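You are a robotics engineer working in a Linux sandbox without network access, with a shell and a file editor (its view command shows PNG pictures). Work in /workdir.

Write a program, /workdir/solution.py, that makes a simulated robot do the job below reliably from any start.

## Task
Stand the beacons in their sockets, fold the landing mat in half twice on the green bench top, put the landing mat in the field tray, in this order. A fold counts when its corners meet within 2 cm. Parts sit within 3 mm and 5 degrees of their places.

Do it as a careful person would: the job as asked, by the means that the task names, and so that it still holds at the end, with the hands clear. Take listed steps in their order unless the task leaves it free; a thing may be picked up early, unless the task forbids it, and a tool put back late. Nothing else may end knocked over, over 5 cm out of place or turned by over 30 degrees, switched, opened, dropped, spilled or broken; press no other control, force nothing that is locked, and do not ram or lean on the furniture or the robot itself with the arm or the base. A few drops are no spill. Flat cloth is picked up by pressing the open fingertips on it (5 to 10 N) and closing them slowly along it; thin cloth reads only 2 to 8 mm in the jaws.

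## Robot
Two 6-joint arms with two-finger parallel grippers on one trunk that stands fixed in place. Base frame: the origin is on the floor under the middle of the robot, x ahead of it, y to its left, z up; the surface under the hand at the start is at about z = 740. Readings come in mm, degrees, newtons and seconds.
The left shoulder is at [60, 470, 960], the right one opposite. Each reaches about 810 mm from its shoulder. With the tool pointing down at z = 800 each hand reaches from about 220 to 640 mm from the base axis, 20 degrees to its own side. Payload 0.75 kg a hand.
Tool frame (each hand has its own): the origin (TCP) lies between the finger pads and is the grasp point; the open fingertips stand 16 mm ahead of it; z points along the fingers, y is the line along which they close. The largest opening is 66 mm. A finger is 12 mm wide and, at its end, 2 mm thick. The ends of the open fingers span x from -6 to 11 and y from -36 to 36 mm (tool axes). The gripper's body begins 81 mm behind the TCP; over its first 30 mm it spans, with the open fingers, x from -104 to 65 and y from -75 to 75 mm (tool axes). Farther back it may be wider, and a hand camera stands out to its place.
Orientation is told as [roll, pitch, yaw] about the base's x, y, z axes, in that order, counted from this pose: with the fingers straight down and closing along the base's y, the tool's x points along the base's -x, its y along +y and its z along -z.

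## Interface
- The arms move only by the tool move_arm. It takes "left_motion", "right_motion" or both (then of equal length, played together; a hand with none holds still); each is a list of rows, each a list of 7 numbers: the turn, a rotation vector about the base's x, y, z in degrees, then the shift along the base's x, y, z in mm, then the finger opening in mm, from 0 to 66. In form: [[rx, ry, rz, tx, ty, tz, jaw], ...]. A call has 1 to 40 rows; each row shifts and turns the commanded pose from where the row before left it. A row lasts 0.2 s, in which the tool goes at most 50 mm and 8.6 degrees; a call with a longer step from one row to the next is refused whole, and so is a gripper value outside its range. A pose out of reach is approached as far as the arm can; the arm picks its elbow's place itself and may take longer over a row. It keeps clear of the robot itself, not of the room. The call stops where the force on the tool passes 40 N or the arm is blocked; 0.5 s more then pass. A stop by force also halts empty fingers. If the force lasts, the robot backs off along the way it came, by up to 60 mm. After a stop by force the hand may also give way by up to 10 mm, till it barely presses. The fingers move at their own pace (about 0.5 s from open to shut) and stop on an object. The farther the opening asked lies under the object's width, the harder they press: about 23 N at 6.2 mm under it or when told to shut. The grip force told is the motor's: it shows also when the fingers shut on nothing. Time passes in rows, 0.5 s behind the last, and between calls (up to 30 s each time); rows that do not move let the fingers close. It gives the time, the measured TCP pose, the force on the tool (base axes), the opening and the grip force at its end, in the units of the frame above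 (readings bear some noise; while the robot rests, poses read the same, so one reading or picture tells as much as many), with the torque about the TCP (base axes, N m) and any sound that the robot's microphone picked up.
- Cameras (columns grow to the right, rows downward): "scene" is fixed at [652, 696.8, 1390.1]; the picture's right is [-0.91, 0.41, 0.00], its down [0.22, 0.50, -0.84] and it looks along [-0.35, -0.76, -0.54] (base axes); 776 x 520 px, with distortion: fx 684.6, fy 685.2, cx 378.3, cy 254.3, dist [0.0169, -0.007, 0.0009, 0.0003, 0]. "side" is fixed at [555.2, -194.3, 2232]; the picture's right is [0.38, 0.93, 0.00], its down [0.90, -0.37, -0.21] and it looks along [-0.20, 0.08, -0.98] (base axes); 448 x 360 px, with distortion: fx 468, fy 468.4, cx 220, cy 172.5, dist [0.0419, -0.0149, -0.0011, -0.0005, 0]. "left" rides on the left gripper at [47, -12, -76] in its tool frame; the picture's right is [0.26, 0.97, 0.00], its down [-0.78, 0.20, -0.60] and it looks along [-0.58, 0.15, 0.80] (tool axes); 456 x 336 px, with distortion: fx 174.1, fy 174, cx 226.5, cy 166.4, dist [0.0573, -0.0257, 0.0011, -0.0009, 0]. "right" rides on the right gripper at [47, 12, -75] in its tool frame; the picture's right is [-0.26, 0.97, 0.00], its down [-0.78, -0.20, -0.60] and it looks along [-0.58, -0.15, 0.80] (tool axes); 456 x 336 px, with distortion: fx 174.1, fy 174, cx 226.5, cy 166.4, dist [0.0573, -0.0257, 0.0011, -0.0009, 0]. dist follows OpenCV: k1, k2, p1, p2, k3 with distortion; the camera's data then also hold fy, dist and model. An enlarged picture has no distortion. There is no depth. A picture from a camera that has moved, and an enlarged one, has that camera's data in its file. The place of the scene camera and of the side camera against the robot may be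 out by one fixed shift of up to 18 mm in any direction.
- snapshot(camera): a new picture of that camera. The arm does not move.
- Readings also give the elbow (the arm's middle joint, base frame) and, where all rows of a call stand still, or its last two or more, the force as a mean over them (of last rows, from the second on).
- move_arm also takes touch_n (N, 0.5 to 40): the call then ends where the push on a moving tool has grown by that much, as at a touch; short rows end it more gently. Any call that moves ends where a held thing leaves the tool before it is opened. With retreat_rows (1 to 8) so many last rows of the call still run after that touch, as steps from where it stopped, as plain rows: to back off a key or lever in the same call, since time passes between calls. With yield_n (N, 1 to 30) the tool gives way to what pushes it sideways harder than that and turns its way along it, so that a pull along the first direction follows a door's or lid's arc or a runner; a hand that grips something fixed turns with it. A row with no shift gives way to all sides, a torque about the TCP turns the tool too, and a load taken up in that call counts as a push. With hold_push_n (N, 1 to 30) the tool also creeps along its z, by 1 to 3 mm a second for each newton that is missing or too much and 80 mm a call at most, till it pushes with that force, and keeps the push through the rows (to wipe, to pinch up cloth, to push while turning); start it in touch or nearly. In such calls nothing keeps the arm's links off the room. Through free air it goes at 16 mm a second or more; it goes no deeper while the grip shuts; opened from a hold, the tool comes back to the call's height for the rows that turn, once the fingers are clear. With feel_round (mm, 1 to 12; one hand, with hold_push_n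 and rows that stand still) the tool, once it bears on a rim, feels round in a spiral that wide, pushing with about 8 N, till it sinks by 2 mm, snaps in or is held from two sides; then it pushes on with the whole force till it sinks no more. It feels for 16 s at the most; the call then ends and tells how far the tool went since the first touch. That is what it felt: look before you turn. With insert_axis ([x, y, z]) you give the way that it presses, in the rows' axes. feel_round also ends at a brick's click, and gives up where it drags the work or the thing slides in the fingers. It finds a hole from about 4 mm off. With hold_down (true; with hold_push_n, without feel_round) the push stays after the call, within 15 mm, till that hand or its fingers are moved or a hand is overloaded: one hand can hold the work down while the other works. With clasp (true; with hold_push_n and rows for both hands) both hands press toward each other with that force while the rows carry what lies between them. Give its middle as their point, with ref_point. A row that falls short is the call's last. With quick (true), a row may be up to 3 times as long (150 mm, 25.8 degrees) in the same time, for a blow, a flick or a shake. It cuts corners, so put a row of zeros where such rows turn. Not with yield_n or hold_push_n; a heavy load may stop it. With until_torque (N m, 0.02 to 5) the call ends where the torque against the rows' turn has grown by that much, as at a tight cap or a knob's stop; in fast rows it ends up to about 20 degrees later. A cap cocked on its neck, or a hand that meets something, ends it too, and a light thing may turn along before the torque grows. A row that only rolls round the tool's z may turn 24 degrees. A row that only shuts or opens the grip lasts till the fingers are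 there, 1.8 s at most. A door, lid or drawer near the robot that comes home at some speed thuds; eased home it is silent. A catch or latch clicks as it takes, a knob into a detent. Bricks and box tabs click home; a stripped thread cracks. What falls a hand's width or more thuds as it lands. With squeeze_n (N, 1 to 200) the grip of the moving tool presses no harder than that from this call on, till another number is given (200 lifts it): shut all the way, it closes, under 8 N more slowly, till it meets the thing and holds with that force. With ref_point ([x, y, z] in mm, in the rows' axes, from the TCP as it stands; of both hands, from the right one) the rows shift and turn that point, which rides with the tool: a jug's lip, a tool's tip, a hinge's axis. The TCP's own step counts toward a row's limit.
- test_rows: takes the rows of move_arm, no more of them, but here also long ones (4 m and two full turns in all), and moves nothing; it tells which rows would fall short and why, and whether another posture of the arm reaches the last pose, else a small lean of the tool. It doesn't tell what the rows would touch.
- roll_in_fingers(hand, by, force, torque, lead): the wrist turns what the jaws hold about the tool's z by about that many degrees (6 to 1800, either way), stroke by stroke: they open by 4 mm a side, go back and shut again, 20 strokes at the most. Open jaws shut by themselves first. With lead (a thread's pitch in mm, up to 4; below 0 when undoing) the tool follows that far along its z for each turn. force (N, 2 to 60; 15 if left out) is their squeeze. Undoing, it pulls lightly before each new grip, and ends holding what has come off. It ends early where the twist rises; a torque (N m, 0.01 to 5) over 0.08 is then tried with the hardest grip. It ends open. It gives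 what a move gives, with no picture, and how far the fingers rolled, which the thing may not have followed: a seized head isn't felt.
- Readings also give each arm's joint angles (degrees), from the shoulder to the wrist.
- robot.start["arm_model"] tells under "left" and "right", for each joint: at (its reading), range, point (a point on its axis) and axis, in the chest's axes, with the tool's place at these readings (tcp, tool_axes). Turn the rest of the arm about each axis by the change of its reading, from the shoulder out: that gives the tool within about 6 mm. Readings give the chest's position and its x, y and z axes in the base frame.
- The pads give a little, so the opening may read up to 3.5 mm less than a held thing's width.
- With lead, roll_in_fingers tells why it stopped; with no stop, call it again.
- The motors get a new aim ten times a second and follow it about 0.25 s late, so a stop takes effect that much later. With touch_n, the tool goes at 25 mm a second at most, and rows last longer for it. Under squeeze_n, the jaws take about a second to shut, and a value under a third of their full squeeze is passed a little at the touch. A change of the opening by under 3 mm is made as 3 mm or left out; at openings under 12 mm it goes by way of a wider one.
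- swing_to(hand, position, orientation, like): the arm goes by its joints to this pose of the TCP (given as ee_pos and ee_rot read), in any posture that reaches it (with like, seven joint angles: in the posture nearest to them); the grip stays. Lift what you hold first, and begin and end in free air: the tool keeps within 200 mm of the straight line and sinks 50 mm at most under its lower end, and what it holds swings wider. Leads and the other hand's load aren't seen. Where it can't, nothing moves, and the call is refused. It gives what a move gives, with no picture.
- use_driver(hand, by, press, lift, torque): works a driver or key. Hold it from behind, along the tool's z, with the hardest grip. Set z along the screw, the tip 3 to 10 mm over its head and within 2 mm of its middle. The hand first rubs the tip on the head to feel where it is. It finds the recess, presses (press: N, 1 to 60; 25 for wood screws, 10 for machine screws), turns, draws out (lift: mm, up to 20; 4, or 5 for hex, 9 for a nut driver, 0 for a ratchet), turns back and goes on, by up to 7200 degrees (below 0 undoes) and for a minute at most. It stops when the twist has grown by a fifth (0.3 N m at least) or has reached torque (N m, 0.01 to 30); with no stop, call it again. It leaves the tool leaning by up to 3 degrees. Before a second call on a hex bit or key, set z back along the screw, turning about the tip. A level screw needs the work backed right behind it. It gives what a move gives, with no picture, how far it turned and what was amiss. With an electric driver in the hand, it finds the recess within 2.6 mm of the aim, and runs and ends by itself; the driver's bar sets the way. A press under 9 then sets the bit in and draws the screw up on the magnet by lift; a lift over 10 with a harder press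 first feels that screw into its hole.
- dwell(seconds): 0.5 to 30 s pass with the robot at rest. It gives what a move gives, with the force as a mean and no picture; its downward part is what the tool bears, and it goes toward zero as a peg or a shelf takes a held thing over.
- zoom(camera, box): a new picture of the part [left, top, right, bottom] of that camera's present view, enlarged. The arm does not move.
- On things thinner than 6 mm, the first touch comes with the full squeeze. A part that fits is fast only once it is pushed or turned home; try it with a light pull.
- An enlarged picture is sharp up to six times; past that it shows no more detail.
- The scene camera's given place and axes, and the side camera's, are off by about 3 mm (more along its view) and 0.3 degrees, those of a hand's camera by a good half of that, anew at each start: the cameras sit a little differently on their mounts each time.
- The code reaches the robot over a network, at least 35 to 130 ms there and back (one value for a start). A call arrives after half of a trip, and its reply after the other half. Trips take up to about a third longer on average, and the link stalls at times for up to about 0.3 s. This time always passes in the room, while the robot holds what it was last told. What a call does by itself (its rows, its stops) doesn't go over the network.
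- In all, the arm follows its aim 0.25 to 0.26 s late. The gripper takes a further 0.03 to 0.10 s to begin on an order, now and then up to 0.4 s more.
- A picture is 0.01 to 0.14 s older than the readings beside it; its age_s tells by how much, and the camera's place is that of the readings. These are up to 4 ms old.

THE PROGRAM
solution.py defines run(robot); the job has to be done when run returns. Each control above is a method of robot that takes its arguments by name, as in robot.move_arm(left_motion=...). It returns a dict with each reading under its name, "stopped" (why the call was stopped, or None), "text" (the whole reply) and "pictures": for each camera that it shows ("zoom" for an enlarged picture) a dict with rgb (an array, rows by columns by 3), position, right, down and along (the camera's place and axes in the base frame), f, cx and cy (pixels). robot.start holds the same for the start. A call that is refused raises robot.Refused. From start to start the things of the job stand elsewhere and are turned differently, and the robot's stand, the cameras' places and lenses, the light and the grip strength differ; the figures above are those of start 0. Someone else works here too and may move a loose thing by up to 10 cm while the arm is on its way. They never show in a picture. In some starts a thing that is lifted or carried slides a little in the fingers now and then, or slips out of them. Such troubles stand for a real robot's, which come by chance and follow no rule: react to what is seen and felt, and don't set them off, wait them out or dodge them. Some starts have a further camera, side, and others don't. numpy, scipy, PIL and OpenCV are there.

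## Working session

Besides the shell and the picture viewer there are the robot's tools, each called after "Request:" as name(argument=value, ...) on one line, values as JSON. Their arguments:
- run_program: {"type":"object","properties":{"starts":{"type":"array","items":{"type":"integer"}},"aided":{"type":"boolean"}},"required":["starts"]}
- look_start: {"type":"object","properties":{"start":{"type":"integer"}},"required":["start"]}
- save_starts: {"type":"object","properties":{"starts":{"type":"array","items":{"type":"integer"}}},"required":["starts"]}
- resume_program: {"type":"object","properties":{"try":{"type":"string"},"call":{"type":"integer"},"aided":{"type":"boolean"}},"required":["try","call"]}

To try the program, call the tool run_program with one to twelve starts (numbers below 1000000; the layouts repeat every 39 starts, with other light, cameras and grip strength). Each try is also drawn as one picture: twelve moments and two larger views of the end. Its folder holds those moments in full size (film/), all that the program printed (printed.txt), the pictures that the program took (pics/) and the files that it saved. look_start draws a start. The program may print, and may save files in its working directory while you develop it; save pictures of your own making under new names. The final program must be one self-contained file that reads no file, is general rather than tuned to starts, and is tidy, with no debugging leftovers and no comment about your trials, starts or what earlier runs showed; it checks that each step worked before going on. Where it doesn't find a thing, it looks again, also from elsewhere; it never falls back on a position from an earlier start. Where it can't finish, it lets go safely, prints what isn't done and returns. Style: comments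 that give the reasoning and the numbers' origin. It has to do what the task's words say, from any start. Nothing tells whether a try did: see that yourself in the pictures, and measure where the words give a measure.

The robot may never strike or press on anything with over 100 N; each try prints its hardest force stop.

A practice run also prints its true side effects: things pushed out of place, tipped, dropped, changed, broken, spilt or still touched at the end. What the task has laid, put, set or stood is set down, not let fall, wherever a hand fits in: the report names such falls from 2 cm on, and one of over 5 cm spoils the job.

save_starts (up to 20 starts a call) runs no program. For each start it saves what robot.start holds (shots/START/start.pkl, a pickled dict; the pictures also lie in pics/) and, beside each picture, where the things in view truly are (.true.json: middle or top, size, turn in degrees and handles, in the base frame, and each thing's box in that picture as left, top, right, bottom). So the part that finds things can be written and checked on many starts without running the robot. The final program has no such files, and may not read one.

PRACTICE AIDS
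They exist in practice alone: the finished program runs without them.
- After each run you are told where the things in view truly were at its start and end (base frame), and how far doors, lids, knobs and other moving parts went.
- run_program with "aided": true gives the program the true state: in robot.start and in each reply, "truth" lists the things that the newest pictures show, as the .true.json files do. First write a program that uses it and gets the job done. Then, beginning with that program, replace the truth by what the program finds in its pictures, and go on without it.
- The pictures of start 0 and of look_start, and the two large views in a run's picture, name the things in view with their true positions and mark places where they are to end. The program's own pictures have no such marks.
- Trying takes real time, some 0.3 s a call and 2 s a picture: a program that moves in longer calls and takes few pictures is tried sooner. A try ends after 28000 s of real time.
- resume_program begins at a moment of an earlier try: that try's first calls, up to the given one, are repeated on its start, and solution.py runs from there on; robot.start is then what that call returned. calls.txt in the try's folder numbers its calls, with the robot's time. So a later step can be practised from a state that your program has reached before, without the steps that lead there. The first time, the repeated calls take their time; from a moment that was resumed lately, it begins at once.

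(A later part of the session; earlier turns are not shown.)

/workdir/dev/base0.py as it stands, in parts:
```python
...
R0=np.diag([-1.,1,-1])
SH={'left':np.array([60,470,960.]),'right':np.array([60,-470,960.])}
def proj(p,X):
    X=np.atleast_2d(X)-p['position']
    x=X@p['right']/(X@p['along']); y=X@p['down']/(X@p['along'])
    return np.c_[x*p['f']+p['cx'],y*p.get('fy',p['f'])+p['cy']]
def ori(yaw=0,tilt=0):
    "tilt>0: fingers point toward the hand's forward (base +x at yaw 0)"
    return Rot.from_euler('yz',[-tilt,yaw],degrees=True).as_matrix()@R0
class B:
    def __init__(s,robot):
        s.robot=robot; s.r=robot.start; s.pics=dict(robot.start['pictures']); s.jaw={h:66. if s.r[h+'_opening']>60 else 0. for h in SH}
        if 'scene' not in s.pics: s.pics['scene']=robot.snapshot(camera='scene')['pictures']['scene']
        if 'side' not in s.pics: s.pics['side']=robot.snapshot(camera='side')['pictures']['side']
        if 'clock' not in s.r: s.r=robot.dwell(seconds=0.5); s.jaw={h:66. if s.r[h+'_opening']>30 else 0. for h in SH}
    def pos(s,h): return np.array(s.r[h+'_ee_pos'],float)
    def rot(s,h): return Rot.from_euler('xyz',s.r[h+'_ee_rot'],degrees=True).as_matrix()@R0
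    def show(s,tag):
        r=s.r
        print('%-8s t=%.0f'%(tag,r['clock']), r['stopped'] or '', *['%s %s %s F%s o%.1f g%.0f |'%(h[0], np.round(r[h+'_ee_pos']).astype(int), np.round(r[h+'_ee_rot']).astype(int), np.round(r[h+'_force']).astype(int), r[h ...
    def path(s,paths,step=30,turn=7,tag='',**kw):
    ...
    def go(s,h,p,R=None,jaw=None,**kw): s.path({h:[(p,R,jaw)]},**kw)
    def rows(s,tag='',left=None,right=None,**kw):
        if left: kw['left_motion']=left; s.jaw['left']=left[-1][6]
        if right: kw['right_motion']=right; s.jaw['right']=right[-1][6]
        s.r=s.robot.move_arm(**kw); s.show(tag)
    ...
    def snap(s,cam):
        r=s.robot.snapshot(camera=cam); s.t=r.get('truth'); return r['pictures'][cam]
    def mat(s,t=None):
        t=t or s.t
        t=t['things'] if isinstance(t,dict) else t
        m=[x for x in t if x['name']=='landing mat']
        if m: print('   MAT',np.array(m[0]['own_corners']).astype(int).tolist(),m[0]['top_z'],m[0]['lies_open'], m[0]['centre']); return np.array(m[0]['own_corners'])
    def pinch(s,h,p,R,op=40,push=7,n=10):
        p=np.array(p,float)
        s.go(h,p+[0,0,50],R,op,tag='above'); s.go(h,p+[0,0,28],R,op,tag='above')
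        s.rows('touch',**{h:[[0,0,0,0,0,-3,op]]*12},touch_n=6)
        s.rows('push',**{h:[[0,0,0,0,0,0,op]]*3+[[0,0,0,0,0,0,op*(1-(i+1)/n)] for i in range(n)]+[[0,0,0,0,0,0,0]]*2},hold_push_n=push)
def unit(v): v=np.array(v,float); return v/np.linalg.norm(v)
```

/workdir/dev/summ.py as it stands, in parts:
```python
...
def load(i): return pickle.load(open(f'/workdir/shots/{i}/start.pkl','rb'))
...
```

View /workdir/view/a.png

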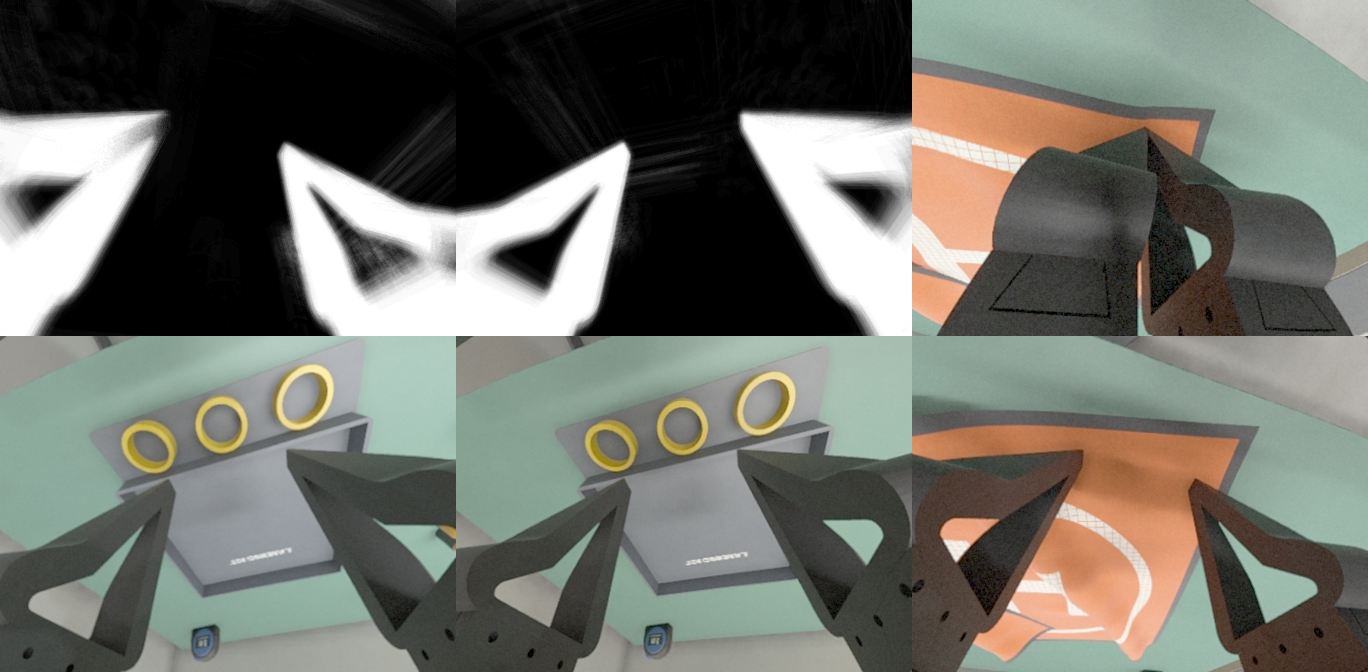

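```bash
cd /workdir; mkdir -p src; cat > dev/vis0.py <<'E'
import numpy as np, cv2
from functools import cached_property
from scipy.spatial.transform import Rotation as Rot
BENCH=740.
DOWN=np.diag([-1.,1,-1])
GREEN,ORANGE,YELLOW=0,1,2
def turn(v): return Rot.from_rotvec(v,degrees=True).as_matrix()
def rotvec(R): return Rot.from_matrix(R).as_rotvec(degrees=True)
class View:
    def __init__(self,pic):
        self.rgb=np.asarray(pic['rgb']); self.pos=np.array(pic['position'],float)
        self.axes=np.array([pic['right'],pic['down'],pic['along']],float)
        self.f=np.array([pic['f'],pic.get('fy',pic['f'])],float); self.c=np.array([pic['cx'],pic['cy']],float)
        self.dist=np.array(pic.get('dist',np.zeros(5)),float); self.size=np.array(self.rgb.shape[1::-1])
        self.blind=np.zeros(self.rgb.shape[:2],bool)
    def project(self,P):
        q=(np.asarray(P,float)-self.pos)@self.axes.T
        z=np.maximum(q[...,2:],1e-3); n=q[...,:2]/z
        x,y=n[...,0],n[...,1]; r=np.minimum(x*x+y*y,2.6); k1,k2,p1,p2,k3=self.dist
        g=1+r*(k1+r*(k2+r*k3))
        n=np.stack([x*g+2*p1*x*y+p2*(r+2*x*x),y*g+p1*(r+2*y*y)+2*p2*x*y],-1) if self.dist.any() else n
        return np.where(q[...,2:]>5,n*self.f+self.c,-1e4)
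    def rays(self,uv):
        K=np.array([[self.f[0],0,self.c[0]],[0,self.f[1],self.c[1]],[0,0,1]])
        n=cv2.undistortPoints(np.array(uv,float).reshape(-1,1,2),K,self.dist).reshape(-1,2)
        return np.c_[n,np.ones(len(n))]@self.axes
    def on_plane(self,uv,z=BENCH):
        d=self.rays(uv); return self.pos+d*((z-self.pos[2])/np.minimum(d[:,2],-1e-3))[:,None]
    def inside(self,uv,m=2): return ((uv>=m)&(uv<=self.size-1-m)).all(-1)
    @cached_property
    def smooth(self): return cv2.GaussianBlur(self.rgb.astype(np.float32),(0,0),0.8)
    @cached_property
    def chroma(self):
        r,g,b=np.moveaxis(self.smooth+8,2,0); return np.log(g/r),np.log(g/b)
    @cached_property
    def masks(self):
        u,v=self.chroma; top=self.smooth.max(2)
        return [(u+v>0.27)&(u>0.08)&(v>-0.1)&(v<0.4)&(top>35),(u<-0.42)&(v>0.25)&(v<-1.45*u)&(top>70),(v>0.6)&(u>-0.3)&(u<0)&(top>60)]
    @cached_property
    def levels(self):
        r,g,b=np.moveaxis(self.smooth,2,0); return [2*g-r-b,r-g,(r+g)/2-b]
    def sample(self,img,uv,interp=cv2.INTER_LINEAR):
        uv=np.asarray(uv,np.float32)
        return cv2.remap(np.asarray(img,np.float32),uv[...,0].reshape(len(uv),-1),uv[...,1].reshape(len(uv),-1),interp,borderMode=cv2.BORDER_REPLICATE)
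    def edges_along(self,kind,uv,normal,reach):
        "offset along normal of the nearest edge where colour `kind` ends; nan where none"
        t=np.arange(-reach-3,reach+4.); pts=uv[:,None]+normal[:,None]*t[:,None]
        lev=self.sample(self.levels[kind],pts); inn=self.sample(self.masks[kind],pts); bad=(self.sample(self.blind,pts)>0)|~self.inside(pts,1)
        g=lev[:,2:-4]-lev[:,4:-2]; a=lev[:,1:-5]-lev[:,3:-3]; b=lev[:,3:-3]-lev[:,5:-1]
        ok=(g>=a)&(g>b)&(g>0.2*lev[:,:-6])&(g>4)&(np.maximum(inn[:,1:-5],inn[:,:-6])>0.5)&(np.minimum(inn[:,5:-1],inn[:,6:])<0.5)&~bad[:,:-6]&~bad[:,6:]
        off=t[3:-3]+0.5*(a-b)/np.minimum(a+b-2*g,-1e-6)
        cost=np.where(ok,np.abs(off),np.inf); k=cost.argmin(1); i=np.arange(len(uv))
        return np.where(np.isfinite(cost[i,k]),off[i,k],np.nan)
def finger_mask(view,pos,R,opening):
    m=np.zeros(view.rgb.shape[:2],np.uint8)
    for s in (-1,1):
        o=opening/2
        pts=np.array([(x,s*(o+y),z) for x,y,z in ((-7,-1,17),(8,-1,17),(-7,3,17),(8,3,17),(-14,-1,-60),(17,-1,-60),(-14,26,-45),(19,26,-45),(19,26,-80),(-14,26,-80),(-14,-1,-80),(17,-1,-80))])
        q=((pts@R.T+pos)-view.pos)@view.axes.T; uv=q[:,:2]/np.maximum(q[:,2:],4)*view.f+view.c
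        cv2.fillConvexPoly(m,cv2.convexHull(np.clip(uv,-5e3,5e3).astype(np.int32)),1)
    return cv2.dilate(m,np.ones((9,9),np.uint8))>0
def outline(view,kind,step=4,least=60):
    "edge marks: rows x,y,zlo,zhi,nx,ny,kind"
    m=cv2.morphologyEx(view.masks[kind].astype(np.uint8),cv2.MORPH_OPEN,np.ones((3,3),np.uint8))
    out=[]
    for c in cv2.findContours(m,cv2.RETR_LIST,cv2.CHAIN_APPROX_NONE)[0]:
        if len(c)<least: continue
        c=c[:,0].astype(float); d=np.roll(c,-3,0)-np.roll(c,3,0); L=np.linalg.norm(d,axis=1)
        n=np.c_[-d[:,1],d[:,0]]/np.maximum(L,1e-6)[:,None]
        ok=(L>5)&view.inside(c,6)&(np.arange(len(c))%step==0)
        if not ok.any(): continue
        c,n=c[ok],n[ok]; off=view.edges_along(kind,c,n,3); ok=np.isfinite(off)
        if not ok.any(): continue
        c=c[ok]+n[ok]*off[ok,None]; n=n[ok]; t=np.c_[n[:,1],-n[:,0]]
        P=view.on_plane(c); T=(view.on_plane(c+t)-P)[:,:2]; N=np.c_[-T[:,1],T[:,0]]/np.linalg.norm(T,axis=1)[:,None]
        N*=np.sign((N*(view.on_plane(c+n)-P)[:,:2]).sum(1))[:,None]
        out.append(np.c_[P,P[:,2],N,np.full(len(P),kind)])
    return np.vstack(out) if out else np.zeros((0,7))
def ring_marks(c,ro=23.,ri=19.,n=24,top=759):
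    a=np.arange(n)*2*np.pi/n; N=np.c_[np.cos(a),np.sin(a)]
    return np.vstack([np.c_[c+N*r,np.full(n,744),np.full(n,top),s*N,np.full(n,YELLOW)] for r,s in ((ro,1),(ri,-1))])
def seen_marks(view,marks):
    N=marks[:,4:6]; facing=((view.pos[:2]-marks[:,:2])*N).sum(1)>0
    low=facing==(marks[:,6]!=GREEN)
    P=np.c_[marks[:,:2],np.where(low,marks[:,2],marks[:,3])]
    uv=view.project(P); t=view.project(P+np.c_[-N[:,1],N[:,0],0*N[:,0]])-uv
    n=np.c_[-t[:,1],t[:,0]]/np.maximum(np.linalg.norm(t,axis=1),1e-9)[:,None]
    side=(n*(view.project(P+np.c_[N,0*N[:,0]])-uv)).sum(1)
    return P,uv,n*np.sign(side)[:,None],np.abs(side)
def locate(view,marks,pivot,sig_turn=4.,sig_shift=8.,slack=1.0,reaches=(30,24,16,10,6,4,4)):
    pos0,axes0=view.pos.copy(),view.axes.copy(); x=np.zeros(6); prior=np.diag(1/np.r_[[sig_turn]*3,[sig_shift]*3]**2)
    def put(x):
        R=turn(x[:3]); view.pos=pivot+x[3:]+R@(pos0-pivot); view.axes=axes0@R.T
    for reach in reaches:
        P,uv,n,scale=seen_marks(view,marks); vis=view.inside(uv,3); off=np.full(len(P),np.nan)
        vis[vis]&=view.sample(view.blind,uv[vis])[:,0]==0
        for k in (GREEN,ORANGE,YELLOW):
            s=vis&(marks[:,6]==k)
            if s.any(): off[s]=view.edges_along(k,uv[s],n[s],reach)
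        ok=np.isfinite(off)
        if ok.sum()<10: return None
        P,n,goal,sig=P[ok],n[ok],uv[ok]+n[ok]*off[ok,None],np.hypot(0.5,slack*scale[ok])
        for _ in range(4):
            put(x); at=view.project(P); res=((goal-at)*n).sum(1); J=np.zeros((len(P),6))
            for j in range(6):
                put(x+np.eye(6)[j]*0.05); J[:,j]=((view.project(P)-at)*n).sum(1)/0.05
            w=1/sig**2/(1+(res/np.maximum(sig,reach/6))**2)**2*0.1
            H=J.T@(J*w[:,None])+prior; x=x+np.linalg.solve(H,J.T@(w*res)-prior@x)
        put(x)
    return dict(x=x,sd=np.sqrt(np.diag(np.linalg.inv(H))),n=ok.sum(),vis=vis.sum(),good=(np.abs(res)<2*sig).sum(),uv=view.project(P),res=res/sig)
E
cat > dev/study.py <<'E'
import sys,pickle; sys.path.insert(0,'/workdir/dev')
from vis0 import *
def thin(m,cell):
    _,i=np.unique(np.c_[np.round(m[:,:2]/cell),m[:,6],np.round(m[:,4:6])],axis=0,return_index=True); return m[i]
def study(d,show=False):
    D=pickle.load(open(d+'/cal.pkl','rb')); maps=[View(p) for p in D['maps']]
    T=D['truth']; T=T['things'] if isinstance(T,dict) else T
    tray=np.array([t for t in T if t['name']=='field tray' and 'centre' in t][0]['centre']); B=np.array([t['centre'] for t in T if t['name']=='landing beacon'])
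    y0=[t for t in T if t['name']=='green bench top'][0]['top'][1]
    bench=[]
    for y in np.arange(y0-640,y0+640,10): bench+=[(208,y,740,740,-1,0,0),(888,y,740,740,1,0,0)]
    for x in np.arange(208,888,10): bench+=[(x,y0-640,740,740,0,-1,0),(x,y0+640,740,740,0,1,0)]
    bench=np.array(bench,float); rings=np.vstack([ring_marks(np.array([273,tray[1]+k*72])) for k in (-1,0,1)])
    rigid=np.vstack([bench,rings])
    r=locate(maps[0],rigid,maps[0].pos.copy(),0.5,8,reaches=(8,6,4,3)); print('side',r['x'].round(2),r['sd'].round(2),r['good'],r['vis'])
    z=maps[2]; z.pos=maps[0].pos; z.axes=maps[0].axes
    m=np.vstack([outline(z,GREEN,3),outline(z,ORANGE,3)])
    mc=np.array([t for t in T if t['name']=='landing mat'][0]['centre'])
    m=m[(np.linalg.norm(m[:,:2]-mc[:2],axis=1)<265)&(np.linalg.norm(m[:,None,:2]-B[:,:2],axis=2).min(1)>45)]
    marks=np.vstack([rigid,m]); out=[]; ims=[]
    for e in D['log']:
        h=e['h']; v=View(e['pic']); p=np.array(e['r'][h+'_ee_pos']); R=Rot.from_euler('xyz',e['r'][h+'_ee_rot'],degrees=True).as_matrix()@DOWN
        v.blind=finger_mask(v,p,R,66); r=locate(v,marks,p)
        if r is None: continue
        out.append(dict(h=h,tag=e['tag'],q=np.array(e['r'][h+'_joint angles']),p=p,R=R,F=e['r'][h+'_force'],**r))
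        im=v.rgb.copy(); im[v.blind]=im[v.blind]//2+60
        for (u,w),s in zip(r['uv'],r['res']): cv2.circle(im,(int(u),int(w)),1,(0,0,255) if abs(s)<2 else (255,0,255),-1)
        ims.append(im)
    if show: cv2.imwrite('/workdir/view/a.png',np.vstack([np.hstack(ims[k:k+4]) for k in (0,4,24)])[...,::-1])
    return out
if __name__=='__main__':
    np.set_printoptions(suppress=True,linewidth=200)
    o=study(sys.argv[1],True); pickle.dump(o,open(sys.argv[1]+'/st.pkl','wb'))
    for h in ('left','right'):
        for e in o:
            if e['h']==h: print(h[0],e['tag'][:3],e['p'].astype(int),'yaw%4.0f'%np.degrees(np.arctan2(-e['R'][1,0],-e['R'][0,0])),'rot',e['x'][:3].round(1),'pos',e['x'][3:].round(0),'sd %.1f %.0f'%(e['sd'][:3].max(),e['sd'][3:].max()),'%d/%d'%(e['good'],e['vis']))
E
python3 dev/study.py runs/008_start0
```

```text
side [-0.35 -0.31  0.09  3.71 -2.92 -4.5 ] [0.24 0.25 0.1  6.72 6.98 5.65] 175 400
l air [ 324  301 1005] yaw  -0 rot [ 2.9  0.1 -1. ] pos [19. -6. -3.] sd 0.3 2 358/527
l air [333 295 905] yaw  -0 rot [ 2.6  0.1 -1.9] pos [17. -8. -3.] sd 0.2 1 336/485
l air [331 300 829] yaw   0 rot [ 2.3  0.4 -2.6] pos [ 14. -10.  -1.] sd 0.2 1 267/390
l air [325 303 884] yaw   0 rot [ 2.3  0.2 -2. ] pos [16. -7. -3.] sd 0.2 1 306/422
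l air [328 298 900] yaw -45 rot [ 2.6  0.2 -2.2] pos [16. -9. -4.] sd 0.2 1 385/568
l air [330 299 901] yaw -90 rot [ 2.4 -0.6 -2.5] pos [13. -9. -4.] sd 0.3 1 406/786
l air [331 299 908] yaw  44 rot [ 2.6 -0.3 -2.3] pos [16. -5. -4.] sd 0.2 1 227/312
l air [449 298 898] yaw   1 rot [ 2.9  0.7 -1.4] pos [15. -8. -5.] sd 0.3 1 237/332
l air [560 300 898] yaw -45 rot [ 3.5  1.3 -0.9] pos [ 15. -10.  -7.] sd 0.2 1 215/296
l air [452 301 888] yaw  -0 rot [ 2.9  0.6 -1.4] pos [15. -8. -5.] sd 0.3 1 221/314
l air [300 154 900] yaw   0 rot [ 2.  -0.6 -2.4] pos [19. -6. -2.] sd 0.3 1 351/584
l air [446 146 911] yaw -44 rot [ 0.4 -0.  -6.2] pos [12.  3. -1.] sd 0.4 1 240/445
l air [302  42 891] yaw  -0 rot [ 2.  -1.3 -2.1] pos [17. -6. -5.] sd 0.3 1 313/555
l air [447  57 907] yaw -45 rot [ 2.4 -0.5 -1.9] pos [ 4. -8.  1.] sd 0.5 5 134/235
l air [332 296 899] yaw  -0 rot [ 2.5 -0.5 -1.9] pos [ 19. -10.  -2.] sd 0.3 1 289/428
l low [281 268 778] yaw  -0 rot [ 1.9 -0.2 -3.2] pos [ 14. -10.  -3.] sd 0.3 1 244/408
l tou [282 267 758] yaw  -1 rot [ 1.7 -0.  -3.6] pos [ 13. -10.  -3.] sd 0.4 1 209/394
l pus [285 264 757] yaw  -1 rot [ 1.8 -0.2 -4.8] pos [15. -6. -5.] sd 0.4 1 208/393
l up [274 276 785] yaw   0 rot [ 2.2 -0.2 -3.6] pos [ 15. -11.  -4.] sd 0.3 1 242/413
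r air [ 326 -454 1002] yaw   0 rot [ 3.6 -0.6  0.7] pos [-2.  1. -8.] sd 0.3 2 166/235
r air [ 282 -449  899] yaw   0 rot [ 3.  -0.2 -0.2] pos [-0.  2. -3.] sd 0.2 2 190/248
r air [ 280 -448  853] yaw  -0 rot [ 2.5 -0.2 -0.6] pos [-0.  1. -1.] sd 0.2 1 196/235
r air [ 274 -450  889] yaw  -0 rot [ 3.  -0.2 -0.3] pos [-0.  2. -2.] sd 0.2 2 195/253
r air [ 280 -450  900] yaw  45 rot [ 2.2 -0.4 -2.1] pos [ 1.  4. -3.] sd 0.2 2 207/282
r air [ 281 -450  901] yaw  90 rot [ 2.8 -0.5 -1.4] pos [ 2.  3. -7.] sd 0.2 2 468/997
r air [ 279 -450  903] yaw -44 rot [ 3.8 -0.6 -0.2] pos [-2.  1. -2.] sd 0.5 3 161/206
r air [ 401 -303  898] yaw  -1 rot [ 3.   0.9 -0.8] pos [ 1.  1. -2.] sd 2.2 7 68/72
r air [ 558 -245  895] yaw  45 rot [ 2.2  1.3 -1.4] pos [-0.  0. -1.] sd 3.4 8 64/75
r air [ 403 -302  894] yaw   1 rot [ 3.   0.9 -0.8] pos [ 0.  1. -2.] sd 2.2 7 66/71
r air [ 281 -299  906] yaw   0 rot [ 2.9  1.5 -0.8] pos [-2.  4.  0.] sd 0.6 2 192/242
r air [ 443 -300  902] yaw  45 rot [ 3.1  0.9 -0.2] pos [-0.  0. -0.] sd 1.0 8 78/92
r air [ 305 -377  898] yaw   1 rot [ 3.1  0.6 -0.5] pos [-1.  3. -0.] sd 0.3 2 195/229
r air [ 394 -400  902] yaw  44 rot [ 1.3 -1.1 -2.8] pos [ 0. -1. -2.] sd 1.0 7 80/102
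r air [305  -4 897] yaw   1 rot [ 2.5  2.5 -0.3] pos [ 6. -0. -4.] sd 0.2 2 172/259
r low [ 302 -290  784] yaw  -0 rot [ 2.1  0.7 -1.2] pos [-2.  2. -0.] sd 1.3 3 72/86
r tou [ 303 -289  784] yaw  -1 rot [ 2.2  0.7 -1.2] pos [-3.  1. -0.] sd 1.3 3 75/87
r pus [ 304 -288  784] yaw  -1 rot [ 2.2  0.7 -1.2] pos [-4. -0.  0.] sd 1.3 2 78/91
r up [ 296 -294  784] yaw  -0 rot [ 1.9  0.1 -1.4] pos [-4.  0. -1.] sd 2.7 4 60/76
```

View /workdir/view/a.png

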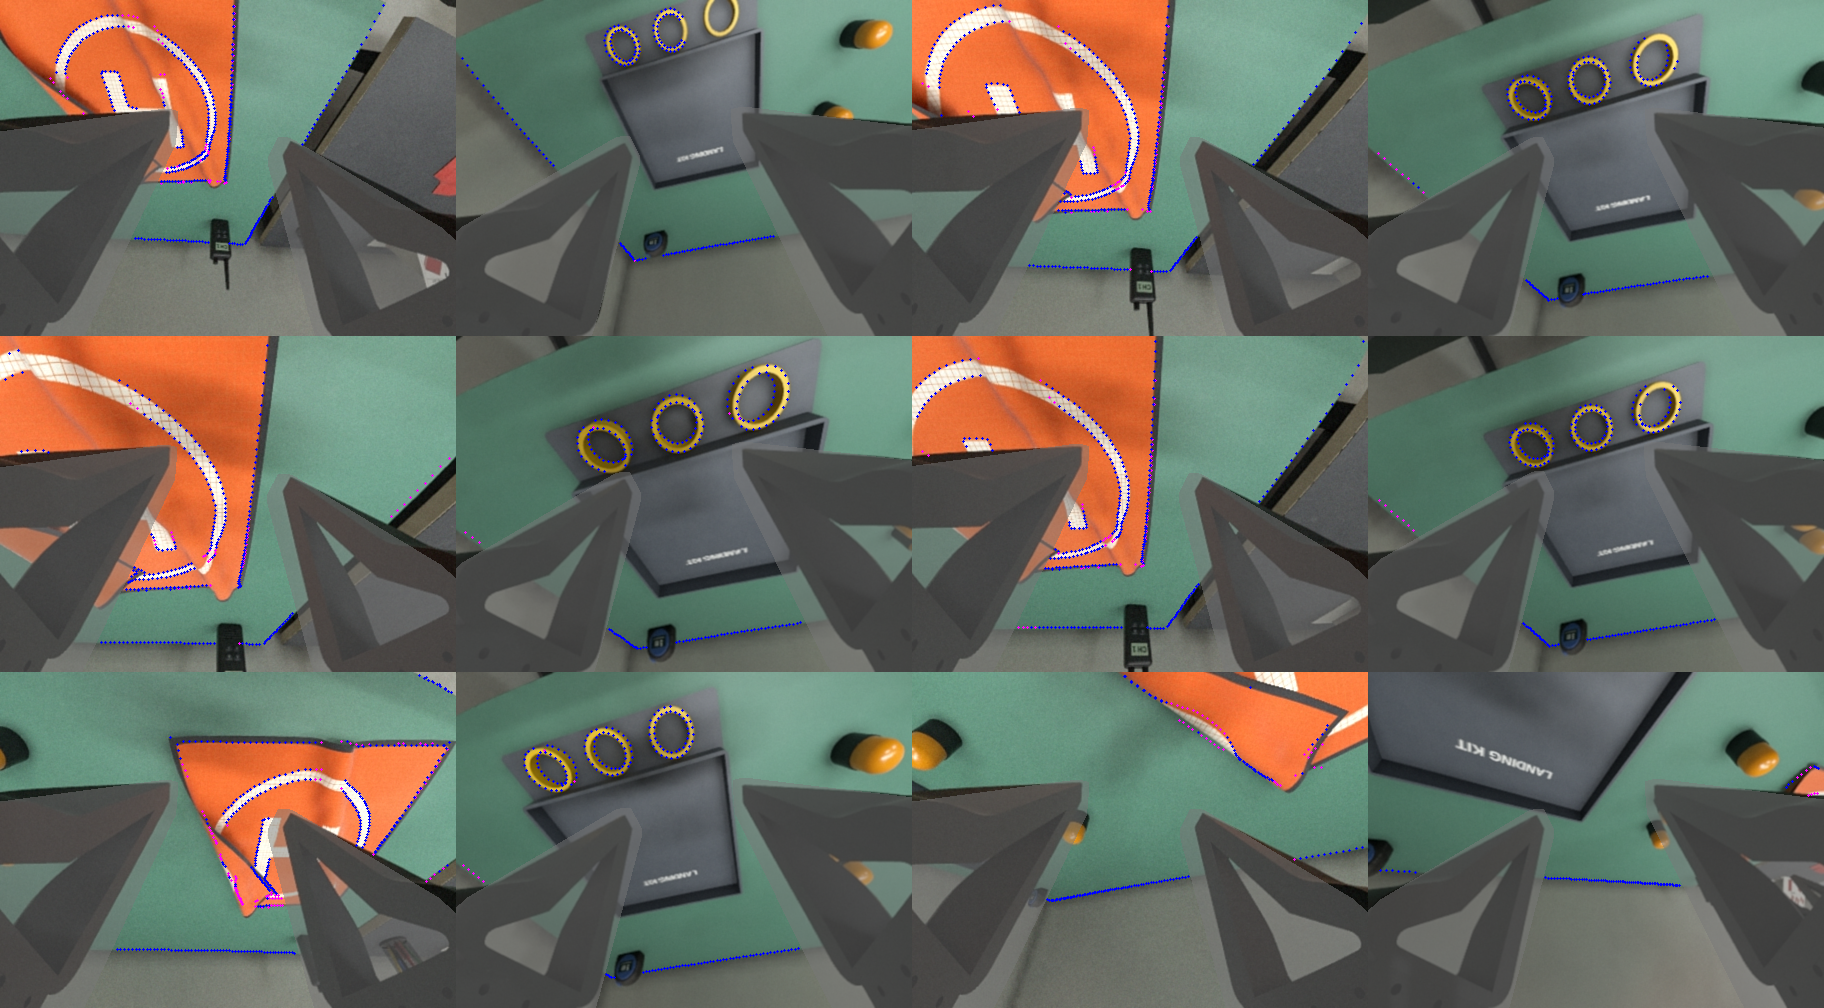

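```bash
cd /workdir; python3 dev/study.py runs/008_start6; python3 - <<'E'
import sys,pickle; sys.path.insert(0,'/workdir/dev')
from vis0 import *
D=pickle.load(open('runs/008_start0/cal.pkl','rb')); maps=[View(p) for p in D['maps']]
ims=[]
for v in (maps[0],maps[2],maps[4]):
    k=1.4
    im=cv2.resize(v.rgb,None,fx=k,fy=k)
    for P in [(235,317,740),(589,385,740),(302,-12,751),(563,222,741),(208,520,740),(888,520,740),(208,-760,740),(888,-760,740),(273,-445,759),(273,-373,759),(273,-517,759)]+[(x,y,740) for x in (208,888) for y in range(-700,520,100)]+[(x,y,740) for y in (-760,520) for x in range(300,888,100)]:
        u=(v.project(np.array(P,float))+.5)*k-.5; cv2.circle(im,(int(round(u[0])),int(round(u[1]))),2,(0,0,255),-1)
    ims.append(im)
cv2.imwrite('view/a.png',np.hstack([i[:500] for i in ims])[...,::-1])
E
```

```text
side [ -0.2   -0.43  -0.05   0.83  -3.43 -13.61] [0.23 0.25 0.17 6.63 6.83 3.29] 189 359
l air [ 323  299 1004] yaw   0 rot [ 1.3 -1.7  2.4] pos [10. -8. -1.] sd 0.3 1 321/476
l air [332 295 902] yaw  -0 rot [ 1.1 -1.6  1.8] pos [ 8. -9.  1.] sd 0.2 1 283/383
l air [331 299 833] yaw  -0 rot [ 1.  -1.5  1.3] pos [ 8. -9.  1.] sd 0.2 1 237/310
l air [325 305 883] yaw  -0 rot [ 1.3 -1.7  1.6] pos [ 8. -9. -0.] sd 0.2 1 263/347
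l air [329 299 900] yaw -45 rot [ 1.3 -1.5  1.5] pos [10. -7.  1.] sd 0.2 1 444/585
l air [332 299 902] yaw -90 rot [ 1.1 -1.7  1.5] pos [11. -7. -0.] sd 0.1 1 519/852
l air [330 299 908] yaw  44 rot [ 1.1 -2.   1.4] pos [ 9. -9.  0.] sd 0.3 1 243/273
l air [447 298 896] yaw   1 rot [ 1.5 -1.3  2.2] pos [ 7. -8.  0.] sd 0.3 1 227/286
l air [560 299 900] yaw -45 rot [ 2.1 -0.9  2.6] pos [ 8. -8. -1.] sd 0.2 1 220/274
l air [452 301 889] yaw  -0 rot [ 1.6 -1.3  2.1] pos [ 7. -8.  0.] sd 0.3 1 221/273
l air [301 154 900] yaw  -0 rot [ 0.3 -1.9  1.4] pos [ 9. -8.  1.] sd 0.2 1 402/590
l air [446 146 908] yaw -44 rot [-1.  -1.6 -2. ] pos [5. 6. 2.] sd 0.3 1 249/490
l air [302  41 892] yaw  -0 rot [ 0.2 -2.   1.6] pos [ 8. -8.  0.] sd 0.3 1 376/590
l air [445  58 904] yaw -45 rot [-1.4 -1.3 -1.4] pos [ 4.  1. -0.] sd 0.8 5 177/248
l air [335 295 900] yaw  -1 rot [-0.4 -1.5  1.1] pos [  7. -12.   2.] sd 0.3 1 274/391
l low [252 226 780] yaw   0 rot [ 0.4 -1.5  0.8] pos [ 8. -9.  2.] sd 0.3 1 354/486
l tou [252 226 757] yaw   0 rot [ 0.3 -1.5  0.6] pos [ 7. -9.  2.] sd 0.3 1 286/413
l pus [253 225 757] yaw   0 rot [ 0.3 -1.5  0.4] pos [ 7. -9.  2.] sd 0.3 1 276/417
l up [247 233 782] yaw   0 rot [ 0.7 -1.6  0.7] pos [  8. -13.   2.] sd 0.3 1 316/454
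r air [ 326 -454 1001] yaw   0 rot [ 0.3 -0.5  0.1] pos [-2.  1. -4.] sd 0.3 2 169/234
r air [ 282 -449  899] yaw   0 rot [ 0.2 -0.4  0.1] pos [-1.  2. -2.] sd 0.2 2 209/253
r air [ 279 -447  851] yaw   0 rot [ 0.1 -0.1  0.2] pos [-0.  2.  2.] sd 0.2 1 199/240
r air [ 274 -449  890] yaw  -0 rot [ 0.1 -0.5  0.1] pos [-0.  1. -2.] sd 0.2 2 209/255
r air [ 281 -450  901] yaw  45 rot [-0.  -0.3 -0.2] pos [-1.  1.  1.] sd 0.3 2 201/278
r air [ 282 -451  902] yaw  90 rot [ 0.2 -0.4 -0.9] pos [ 0. -0. -2.] sd 0.2 2 555/1028
r air [ 280 -448  902] yaw -44 rot [ 0.9 -0.4  0. ] pos [0. 0. 2.] sd 0.6 3 164/201
r air [ 400 -304  900] yaw  -1 rot [ 0.2 -0.2  0.2] pos [-2.  2. -0.] sd 0.6 5 76/81
r air [ 559 -245  894] yaw  45 rot [ 0.2  0.3 -0.1] pos [-0. -0. -0.] sd 3.4 8 67/76
r air [ 400 -300  896] yaw   0 rot [ 0.2 -0.2  0.2] pos [-2.  1. -0.] sd 0.6 5 77/84
r air [ 282 -299  903] yaw  -0 rot [-0.   0.  -0.3] pos [-0.  4.  2.] sd 0.6 2 189/254
r air [ 445 -300  904] yaw  45 rot [ 0.3 -0.9  0.2] pos [ 1. -4. -8.] sd 0.6 8 84/92
r air [ 305 -378  898] yaw   1 rot [ 0.2 -0.1  0.2] pos [-0.  3.  2.] sd 0.5 2 200/231
r air [ 393 -401  900] yaw  45 rot [-0.8 -0.1 -2.6] pos [2. 0. 0.] sd 1.2 7 89/111
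r air [307  -6 897] yaw   0 rot [-0.  -0.7 -0.6] pos [ 4.  3. -8.] sd 0.2 2 208/325
r low [ 301 -290  784] yaw  -1 rot [ 0.  -0.2 -0.3] pos [-1.  4.  2.] sd 1.3 2 88/110
r tou [ 301 -290  784] yaw  -1 rot [ 0.  -0.1 -0.2] pos [-1.  3.  2.] sd 1.3 2 90/112
r pus [ 302 -289  784] yaw  -1 rot [ 0.  -0.1 -0.2] pos [-2.  3.  2.] sd 1.3 2 96/117
r up [ 295 -293  784] yaw   0 rot [-0.5 -0.3 -0.4] pos [-2.  3.  1.] sd 2.6 4 67/81
```

View /workdir/view/a.png

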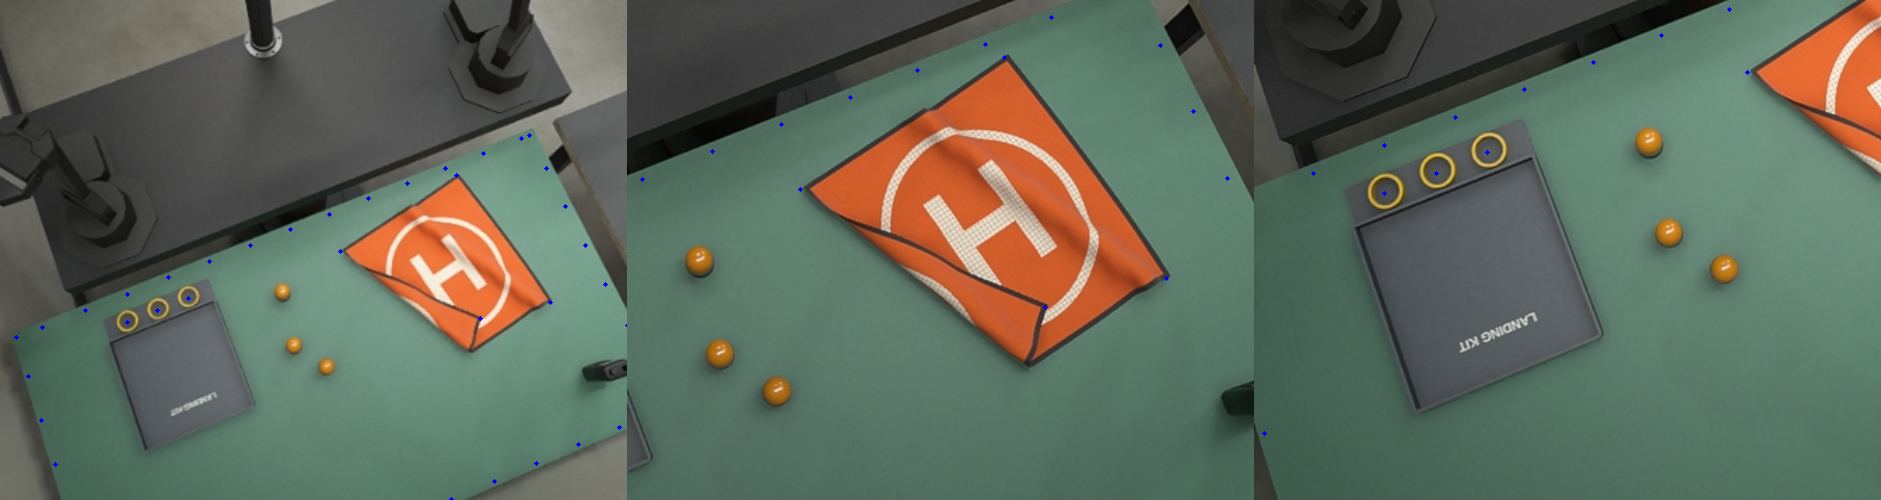

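```bash
cd /workdir; sed -i 's/640/650/g; s/208/198/g; s/888/898/g' dev/study.py; for s in 0 6; do python3 dev/study.py runs/008_start$s > view/st$s.txt; head -1 view/st$s.txt; done; paste <(cut -c1-82 view/st0.txt | awk '{printf "%-84s\n",$0}') <(sed 's/.*rot/rot/' view/st6.txt) | sed -n '2,27p;32,35p'; cat > dev/kin.py <<'E'
import sys,pickle; sys.path.insert(0,'/workdir/dev')
from vis0 import *
np.set_printoptions(suppress=True,linewidth=200)
def fk(m,q):
    pts=np.array(m['point']); ax=np.array(m['axis']); R=np.eye(3); t=np.zeros(3); A=[];Pp=[]
    for j in range(7):
        a=R@ax[j]; p=R@pts[j]+t; A.append(a); Pp.append(p)
        Rj=turn(a*(q[j]-m['at'][j])); R=Rj@R; t=Rj@(t-p)+p
    return R@m['tcp']+t,np.array(A),np.array(Pp)
if __name__=='__main__':
  for s in (0,6):
    d=f'/workdir/runs/008_start{s}'; o=pickle.load(open(d+'/st.pkl','rb')); M=pickle.load(open(d+'/cal.pkl','rb'))['model']
    for h in ('left','right'):
        E=[e for e in o if e['h']==h and e['sd'][:3].max()<0.65 and e['sd'][3:].max()<3]
        Js=[];ys=[]
        for e in E:
            tcp,A,P=fk(M[h],e['q']); J=np.vstack([A.T,np.radians(np.cross(A,tcp-P)).T])[:,[0,1,3,4,5,6]]
            Js.append(np.c_[J,np.vstack([np.zeros((3,3)),e['R']])]); ys.append(e['x'])
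        W=np.array([1/.3]*3+[1/2]*3); J=np.vstack([j*W[:,None] for j in Js]); y=np.concatenate([v*W for v in ys]); w=np.ones(len(y))
        for _ in range(10):
            x=np.linalg.solve(J.T@(J*w[:,None])+np.diag([.1]*6+[.2]*3),J.T@(w*y)); r=y-J@x; w=1/(1+(r/2)**2)
        print(s,h,x.round(1),'median res',np.median(np.abs(r.reshape(-1,6)/W),0).round(2),'max',np.abs(r.reshape(-1,6)/W).max(0).round(1))
E
python3 dev/kin.py
```

```text
side [-0.1  -0.04  0.03  0.72 -0.31 -6.38] [0.21 0.24 0.08 6.42 6.44 1.57] 263 394
side [-0.03 -0.2   0.11  1.36 -0.26 -5.85] [0.2  0.25 0.1  6.54 6.22 2.59] 280 358
l air [ 324  301 1005] yaw  -0 rot [ 3.  -0.9 -1.6] pos [ 6.  4. -4.] sd 0.3 2 365  	rot [ 1.3 -2.4  2. ] pos [-1.  0.  1.] sd 0.2 1 320/480
l air [333 295 905] yaw  -0 rot [ 2.6 -0.7 -2.5] pos [ 5.  2. -4.] sd 0.2 1 348/48  	rot [ 1.1 -2.1  1.4] pos [-1. -0.  2.] sd 0.2 1 281/381
l air [331 300 829] yaw   0 rot [ 2.2 -0.3 -3. ] pos [ 5.  1. -4.] sd 0.2 1 278/39  	rot [ 1.  -1.9  1. ] pos [-1. -1.  2.] sd 0.2 1 241/311
l air [325 303 884] yaw   0 rot [ 2.5 -0.5 -2.7] pos [ 5.  2. -4.] sd 0.2 1 316/42  	rot [ 1.2 -2.1  1.3] pos [-1. -0.  1.] sd 0.2 1 271/350
l air [328 298 900] yaw -45 rot [ 2.5 -0.7 -2.6] pos [ 4.  1. -5.] sd 0.2 1 381/57  	rot [ 1.1 -2.1  1.4] pos [-1.  2.  2.] sd 0.2 1 452/585
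l air [330 299 901] yaw -90 rot [ 1.5 -0.5 -2.1] pos [ 2.  3. -6.] sd 0.4 1 411/80  	rot [ 1.  -2.   1.6] pos [1. 2. 1.] sd 0.1 1 538/852
l air [331 299 908] yaw  44 rot [ 2.6 -0.2 -2.3] pos [ 6.  4. -3.] sd 0.2 1 223/31  	rot [ 1.2 -1.8  1.5] pos [ 0. -2.  2.] sd 0.3 1 241/271
l air [449 298 898] yaw   1 rot [ 2.9 -0.4 -2.2] pos [ 4.  2. -4.] sd 0.2 1 236/33  	rot [ 1.5 -2.1  1.5] pos [-2. -0.  2.] sd 0.2 1 228/289
l air [560 300 898] yaw -45 rot [ 2.9 -0.4 -1.7] pos [ 2. -1. -4.] sd 0.2 1 230/30  	rot [ 1.7 -2.1  2. ] pos [-1.  1.  2.] sd 0.2 1 231/279
l air [452 301 888] yaw  -0 rot [ 2.8 -0.4 -2.3] pos [ 5.  2. -4.] sd 0.2 1 231/31  	rot [ 1.6 -2.1  1.5] pos [-1. -0.  2.] sd 0.2 1 225/276
l air [300 154 900] yaw   0 rot [ 2.2 -1.5 -2.3] pos [ 7.  2. -4.] sd 0.2 1 366/58  	rot [ 0.4 -2.4  1.6] pos [-1. -2.  1.] sd 0.2 1 415/588
l air [446 146 911] yaw -44 rot [ 2.7 -1.3 -1.7] pos [ 3. -0. -4.] sd 0.3 1 298/44  	rot [ 1.1 -2.4  2.1] pos [-1. -0.  1.] sd 0.3 1 301/469
l air [302  42 891] yaw  -0 rot [ 2.1 -1.9 -2. ] pos [ 6.  2. -4.] sd 0.3 1 330/55  	rot [ 0.3 -2.5  1.8] pos [-2. -2.  2.] sd 0.2 1 384/593
l air [447  57 907] yaw -45 rot [ 2.5 -1.4 -1.7] pos [-2.  4.  0.] sd 0.5 6 145/23  	rot [-0.8 -2.4  0. ] pos [-4.  5. -3.] sd 0.9 4 172/245
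l air [332 296 899] yaw  -0 rot [ 2.6 -1.1 -2.3] pos [ 8. -1. -2.] sd 0.3 1 289/42  	rot [-0.4 -2.   0.7] pos [-3. -4.  2.] sd 0.3 1 277/394
l low [281 268 778] yaw  -0 rot [ 1.9 -0.1 -3.3] pos [ 4. -1. -3.] sd 0.3 1 242/40  	rot [ 0.2 -1.7  0.8] pos [-2. -2.  2.] sd 0.3 1 341/480
l tou [282 267 758] yaw  -1 rot [ 1.7 -0.  -3.6] pos [ 3. -1. -3.] sd 0.4 1 210/39  	rot [ 0.2 -1.5  0.8] pos [-2. -3.  3.] sd 0.3 1 280/410
l pus [285 264 757] yaw  -1 rot [ 1.7 -0.3 -4.6] pos [ 5.  3. -5.] sd 0.4 1 211/39  	rot [ 0.2 -1.5  0.6] pos [-3. -2.  3.] sd 0.3 1 273/412
l up [274 276 785] yaw   0 rot [ 2.3 -0.1 -3.7] pos [ 5. -1. -3.] sd 0.3 1 248/412  	rot [ 0.7 -1.6  0.9] pos [-1. -6.  3.] sd 0.3 1 314/450
r air [ 326 -454 1002] yaw   0 rot [ 3.2 -0.4  0.3] pos [-0.  4.  0.] sd 0.3 2 182  	rot [-0.1 -0.2 -0.3] pos [-0.  3.  4.] sd 0.3 2 188/234
r air [ 282 -449  899] yaw   0 rot [ 2.8 -0.4 -0.6] pos [-1.  3. -1.] sd 0.2 1 217  	rot [-0.1 -0.4 -0.2] pos [-1.  2.  3.] sd 0.2 1 232/249
r air [ 280 -448  853] yaw  -0 rot [ 2.3 -0.4 -1. ] pos [-1.  1. -1.] sd 0.2 1 214  	rot [-0.1 -0.3 -0.2] pos [-1.  2.  3.] sd 0.2 1 223/237
r air [ 274 -450  889] yaw  -0 rot [ 2.8 -0.4 -0.7] pos [-1.  3. -1.] sd 0.2 1 224  	rot [-0.1 -0.4 -0.2] pos [-1.  2.  2.] sd 0.2 1 237/253
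r air [ 280 -450  900] yaw  45 rot [ 2.7 -0.6 -0.7] pos [-0.  3. -2.] sd 0.2 2 231  	rot [-0.  -0.6 -0.3] pos [-2.  1.  1.] sd 0.2 2 227/268
r air [ 281 -450  901] yaw  90 rot [ 2.6 -0.6 -0.6] pos [ 0.  2. -1.] sd 0.2 2 520  	rot [ 0.2 -0.4 -0.2] pos [-1. -1.  2.] sd 0.1 1 588/1022
r air [ 279 -450  903] yaw -44 rot [ 2.7 -0.4 -0.6] pos [-1.  4. -2.] sd 0.4 2 181  	rot [-0.3 -0.2 -0.3] pos [1. 3. 2.] sd 0.5 2 185/203
r air [ 443 -300  902] yaw  45 rot [ 3.1  0.  -0.1] pos [-0. -2. -4.] sd 0.5 7 82/  	rot [ 0.2 -0.9 -0. ] pos [ 0. -1. -2.] sd 0.6 8 85/93
r air [ 305 -377  898] yaw   1 rot [ 3.   0.3 -0.7] pos [-2.  3. -0.] sd 0.3 1 211  	rot [-0.1 -0.4 -0.3] pos [-1.  3.  2.] sd 0.3 2 215/229
r air [ 394 -400  902] yaw  44 rot [ 1.3 -1.2 -2.9] pos [ 2. -0.  0.] sd 1.2 7 83/  	rot [-0.3 -0.5 -1.5] pos [1. 0. 1.] sd 1.2 7 93/115
r air [305  -4 897] yaw   1 rot [ 2.5  1.9 -0.2] pos [-6.  9. -3.] sd 0.2 2 175/26  	rot [-0.  -1.  -0.7] pos [-5.  9. -5.] sd 0.2 2 213/330
0 left [ 0.7  0.8 -0.7 -2.9  0.8 -0.3 -2.6 -1.1  2.3] median res [0.08 0.11 0.06 0.4  0.63 0.78] max [1.1 0.4 1.1 1.9 3.3 2.2]
0 right [-1.1 -0.   0.4  3.1 -1.1 -2.1  1.9 -1.  -0.6] median res [0.11 0.06 0.1  0.26 1.11 0.54] max [0.5 0.5 0.7 4.1 7.3 1.6]
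6 left [ 1.  -0.5  0.5 -2.4 -1.1  3.6  2.4 -0.6 -1. ] median res [0.13 0.14 0.08 0.27 0.35 0.33] max [0.6 0.4 0.2 1.  3.9 1.2]
6 right [ 0.5  0.  -0.1 -0.3 -0.3  1.   1.8  1.4 -1.8] median res [0.1  0.07 0.08 0.49 0.31 0.56] max [0.4 0.6 0.3 1.1 5.1 6.8]
```

```bash
cd /workdir; python3 - <<'E'
s=open('dev/base0.py').read()
s=s.replace("""        print('%-8s t=%.0f'%(tag,r['clock']), r['stopped'] or '', *['%s %s %s F%s o%.1f g%.0f |'%(h[0], np.round(r[h+'_ee_pos']).astype(int), np.round(r[h+'_ee_rot']).astype(int), np.round(r[h+'_force']).astype(int), r[h+'_opening'], r[h+'_finger_force']) for h in SH])""",
"""        if tag: print('%-7s t=%.0f'%(tag,r['clock']), (r['stopped'] or '')[15:60], *['%s %s %s F%s T%s o%.1f g%.0f |'%(h[0], np.round(r[h+'_ee_pos'],1), r[h+'_ee_rot'], np.round(r[h+'_force']).astype(int), r[h+'_torque'][:2], r[h+'_opening'], r[h+'_finger_force']) for h in s.hs])""")
s=s.replace("        s.robot=robot;","        s.hs=list(SH); s.robot=robot;")
s=s.replace("    def pinch(","""    def settle(s,T,n=3,tol=1.5,atol=0.4):
        for _ in range(n):
            if all(np.linalg.norm(s.pos(h)-p)<tol and np.degrees(Rot.from_matrix(R@s.rot(h).T).magnitude())<atol for h,(p,R) in T.items()): break
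            s.path({h:[(p,R,None)] for h,(p,R) in T.items()})
    def pinch(""")
open('dev/base0.py','w').write(s)
E
cat > dev/e4.py <<'E'
def run(robot):
    b=B(robot); c=b.mat(robot.start['truth'])
    h='left'; b.hs=[h]; E=Rot.from_rotvec([2.3,-0.3,-3],degrees=True).as_matrix()
    for k,(a,w,dy,op,push) in enumerate(((70,45,-90,66,8),(170,50,0,66,8),(260,40,-90,40,8),(120,230,0,50,5))):
        u=unit(c[3]-c[0]); v=np.array([-u[1],u[0],0]); yaw=np.degrees(np.arctan2(u[1],u[0]))+dy
        p=c[0]+u*a-v*w; p[2]=756; R=E.T@ori(yaw)
        print('=====',a,w,dy,op,push)
        b.go(h,p+[0,0,70],R,op); b.go(h,p+[0,0,25],R,op); b.settle({h:(p+[0,0,12],R)},4); b.show('near'); print('   want',Rot.from_matrix(R@R0).as_euler('xyz',degrees=True).round(1))
        Z=lambda o:[0,0,0,0,0,0,o]
        b.rows('touch',left=[[0,0,0,0,0,-2,op]]*12,touch_n=5)
        b.rows('push',left=[Z(op)]*5,hold_push_n=push); b.snap(h)
        b.rows('close',left=[Z(op)]*2+[Z(o) for o in np.linspace(op,op/2,7)[1:]],hold_push_n=push); b.snap(h); b.mat()
        b.rows('close',left=[Z(op/2)]*2+[Z(o) for o in np.linspace(op/2,12,4)[1:]]+[Z(0)]*3,hold_push_n=push); b.snap(h); b.mat()
        b.rows('lift',left=[[0,0,0,0,0,15,0]]*5); b.snap(h); b.mat()
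        b.go(h,p+[0,0,0],R,0); b.rows('',left=[Z(50)]*2+[[0,0,0,0,0,20,50]]*3); b.snap('side'); c=b.mat()
E
cat dev/base0.py dev/e4.py > solution.py
```

```text
(no output)
```

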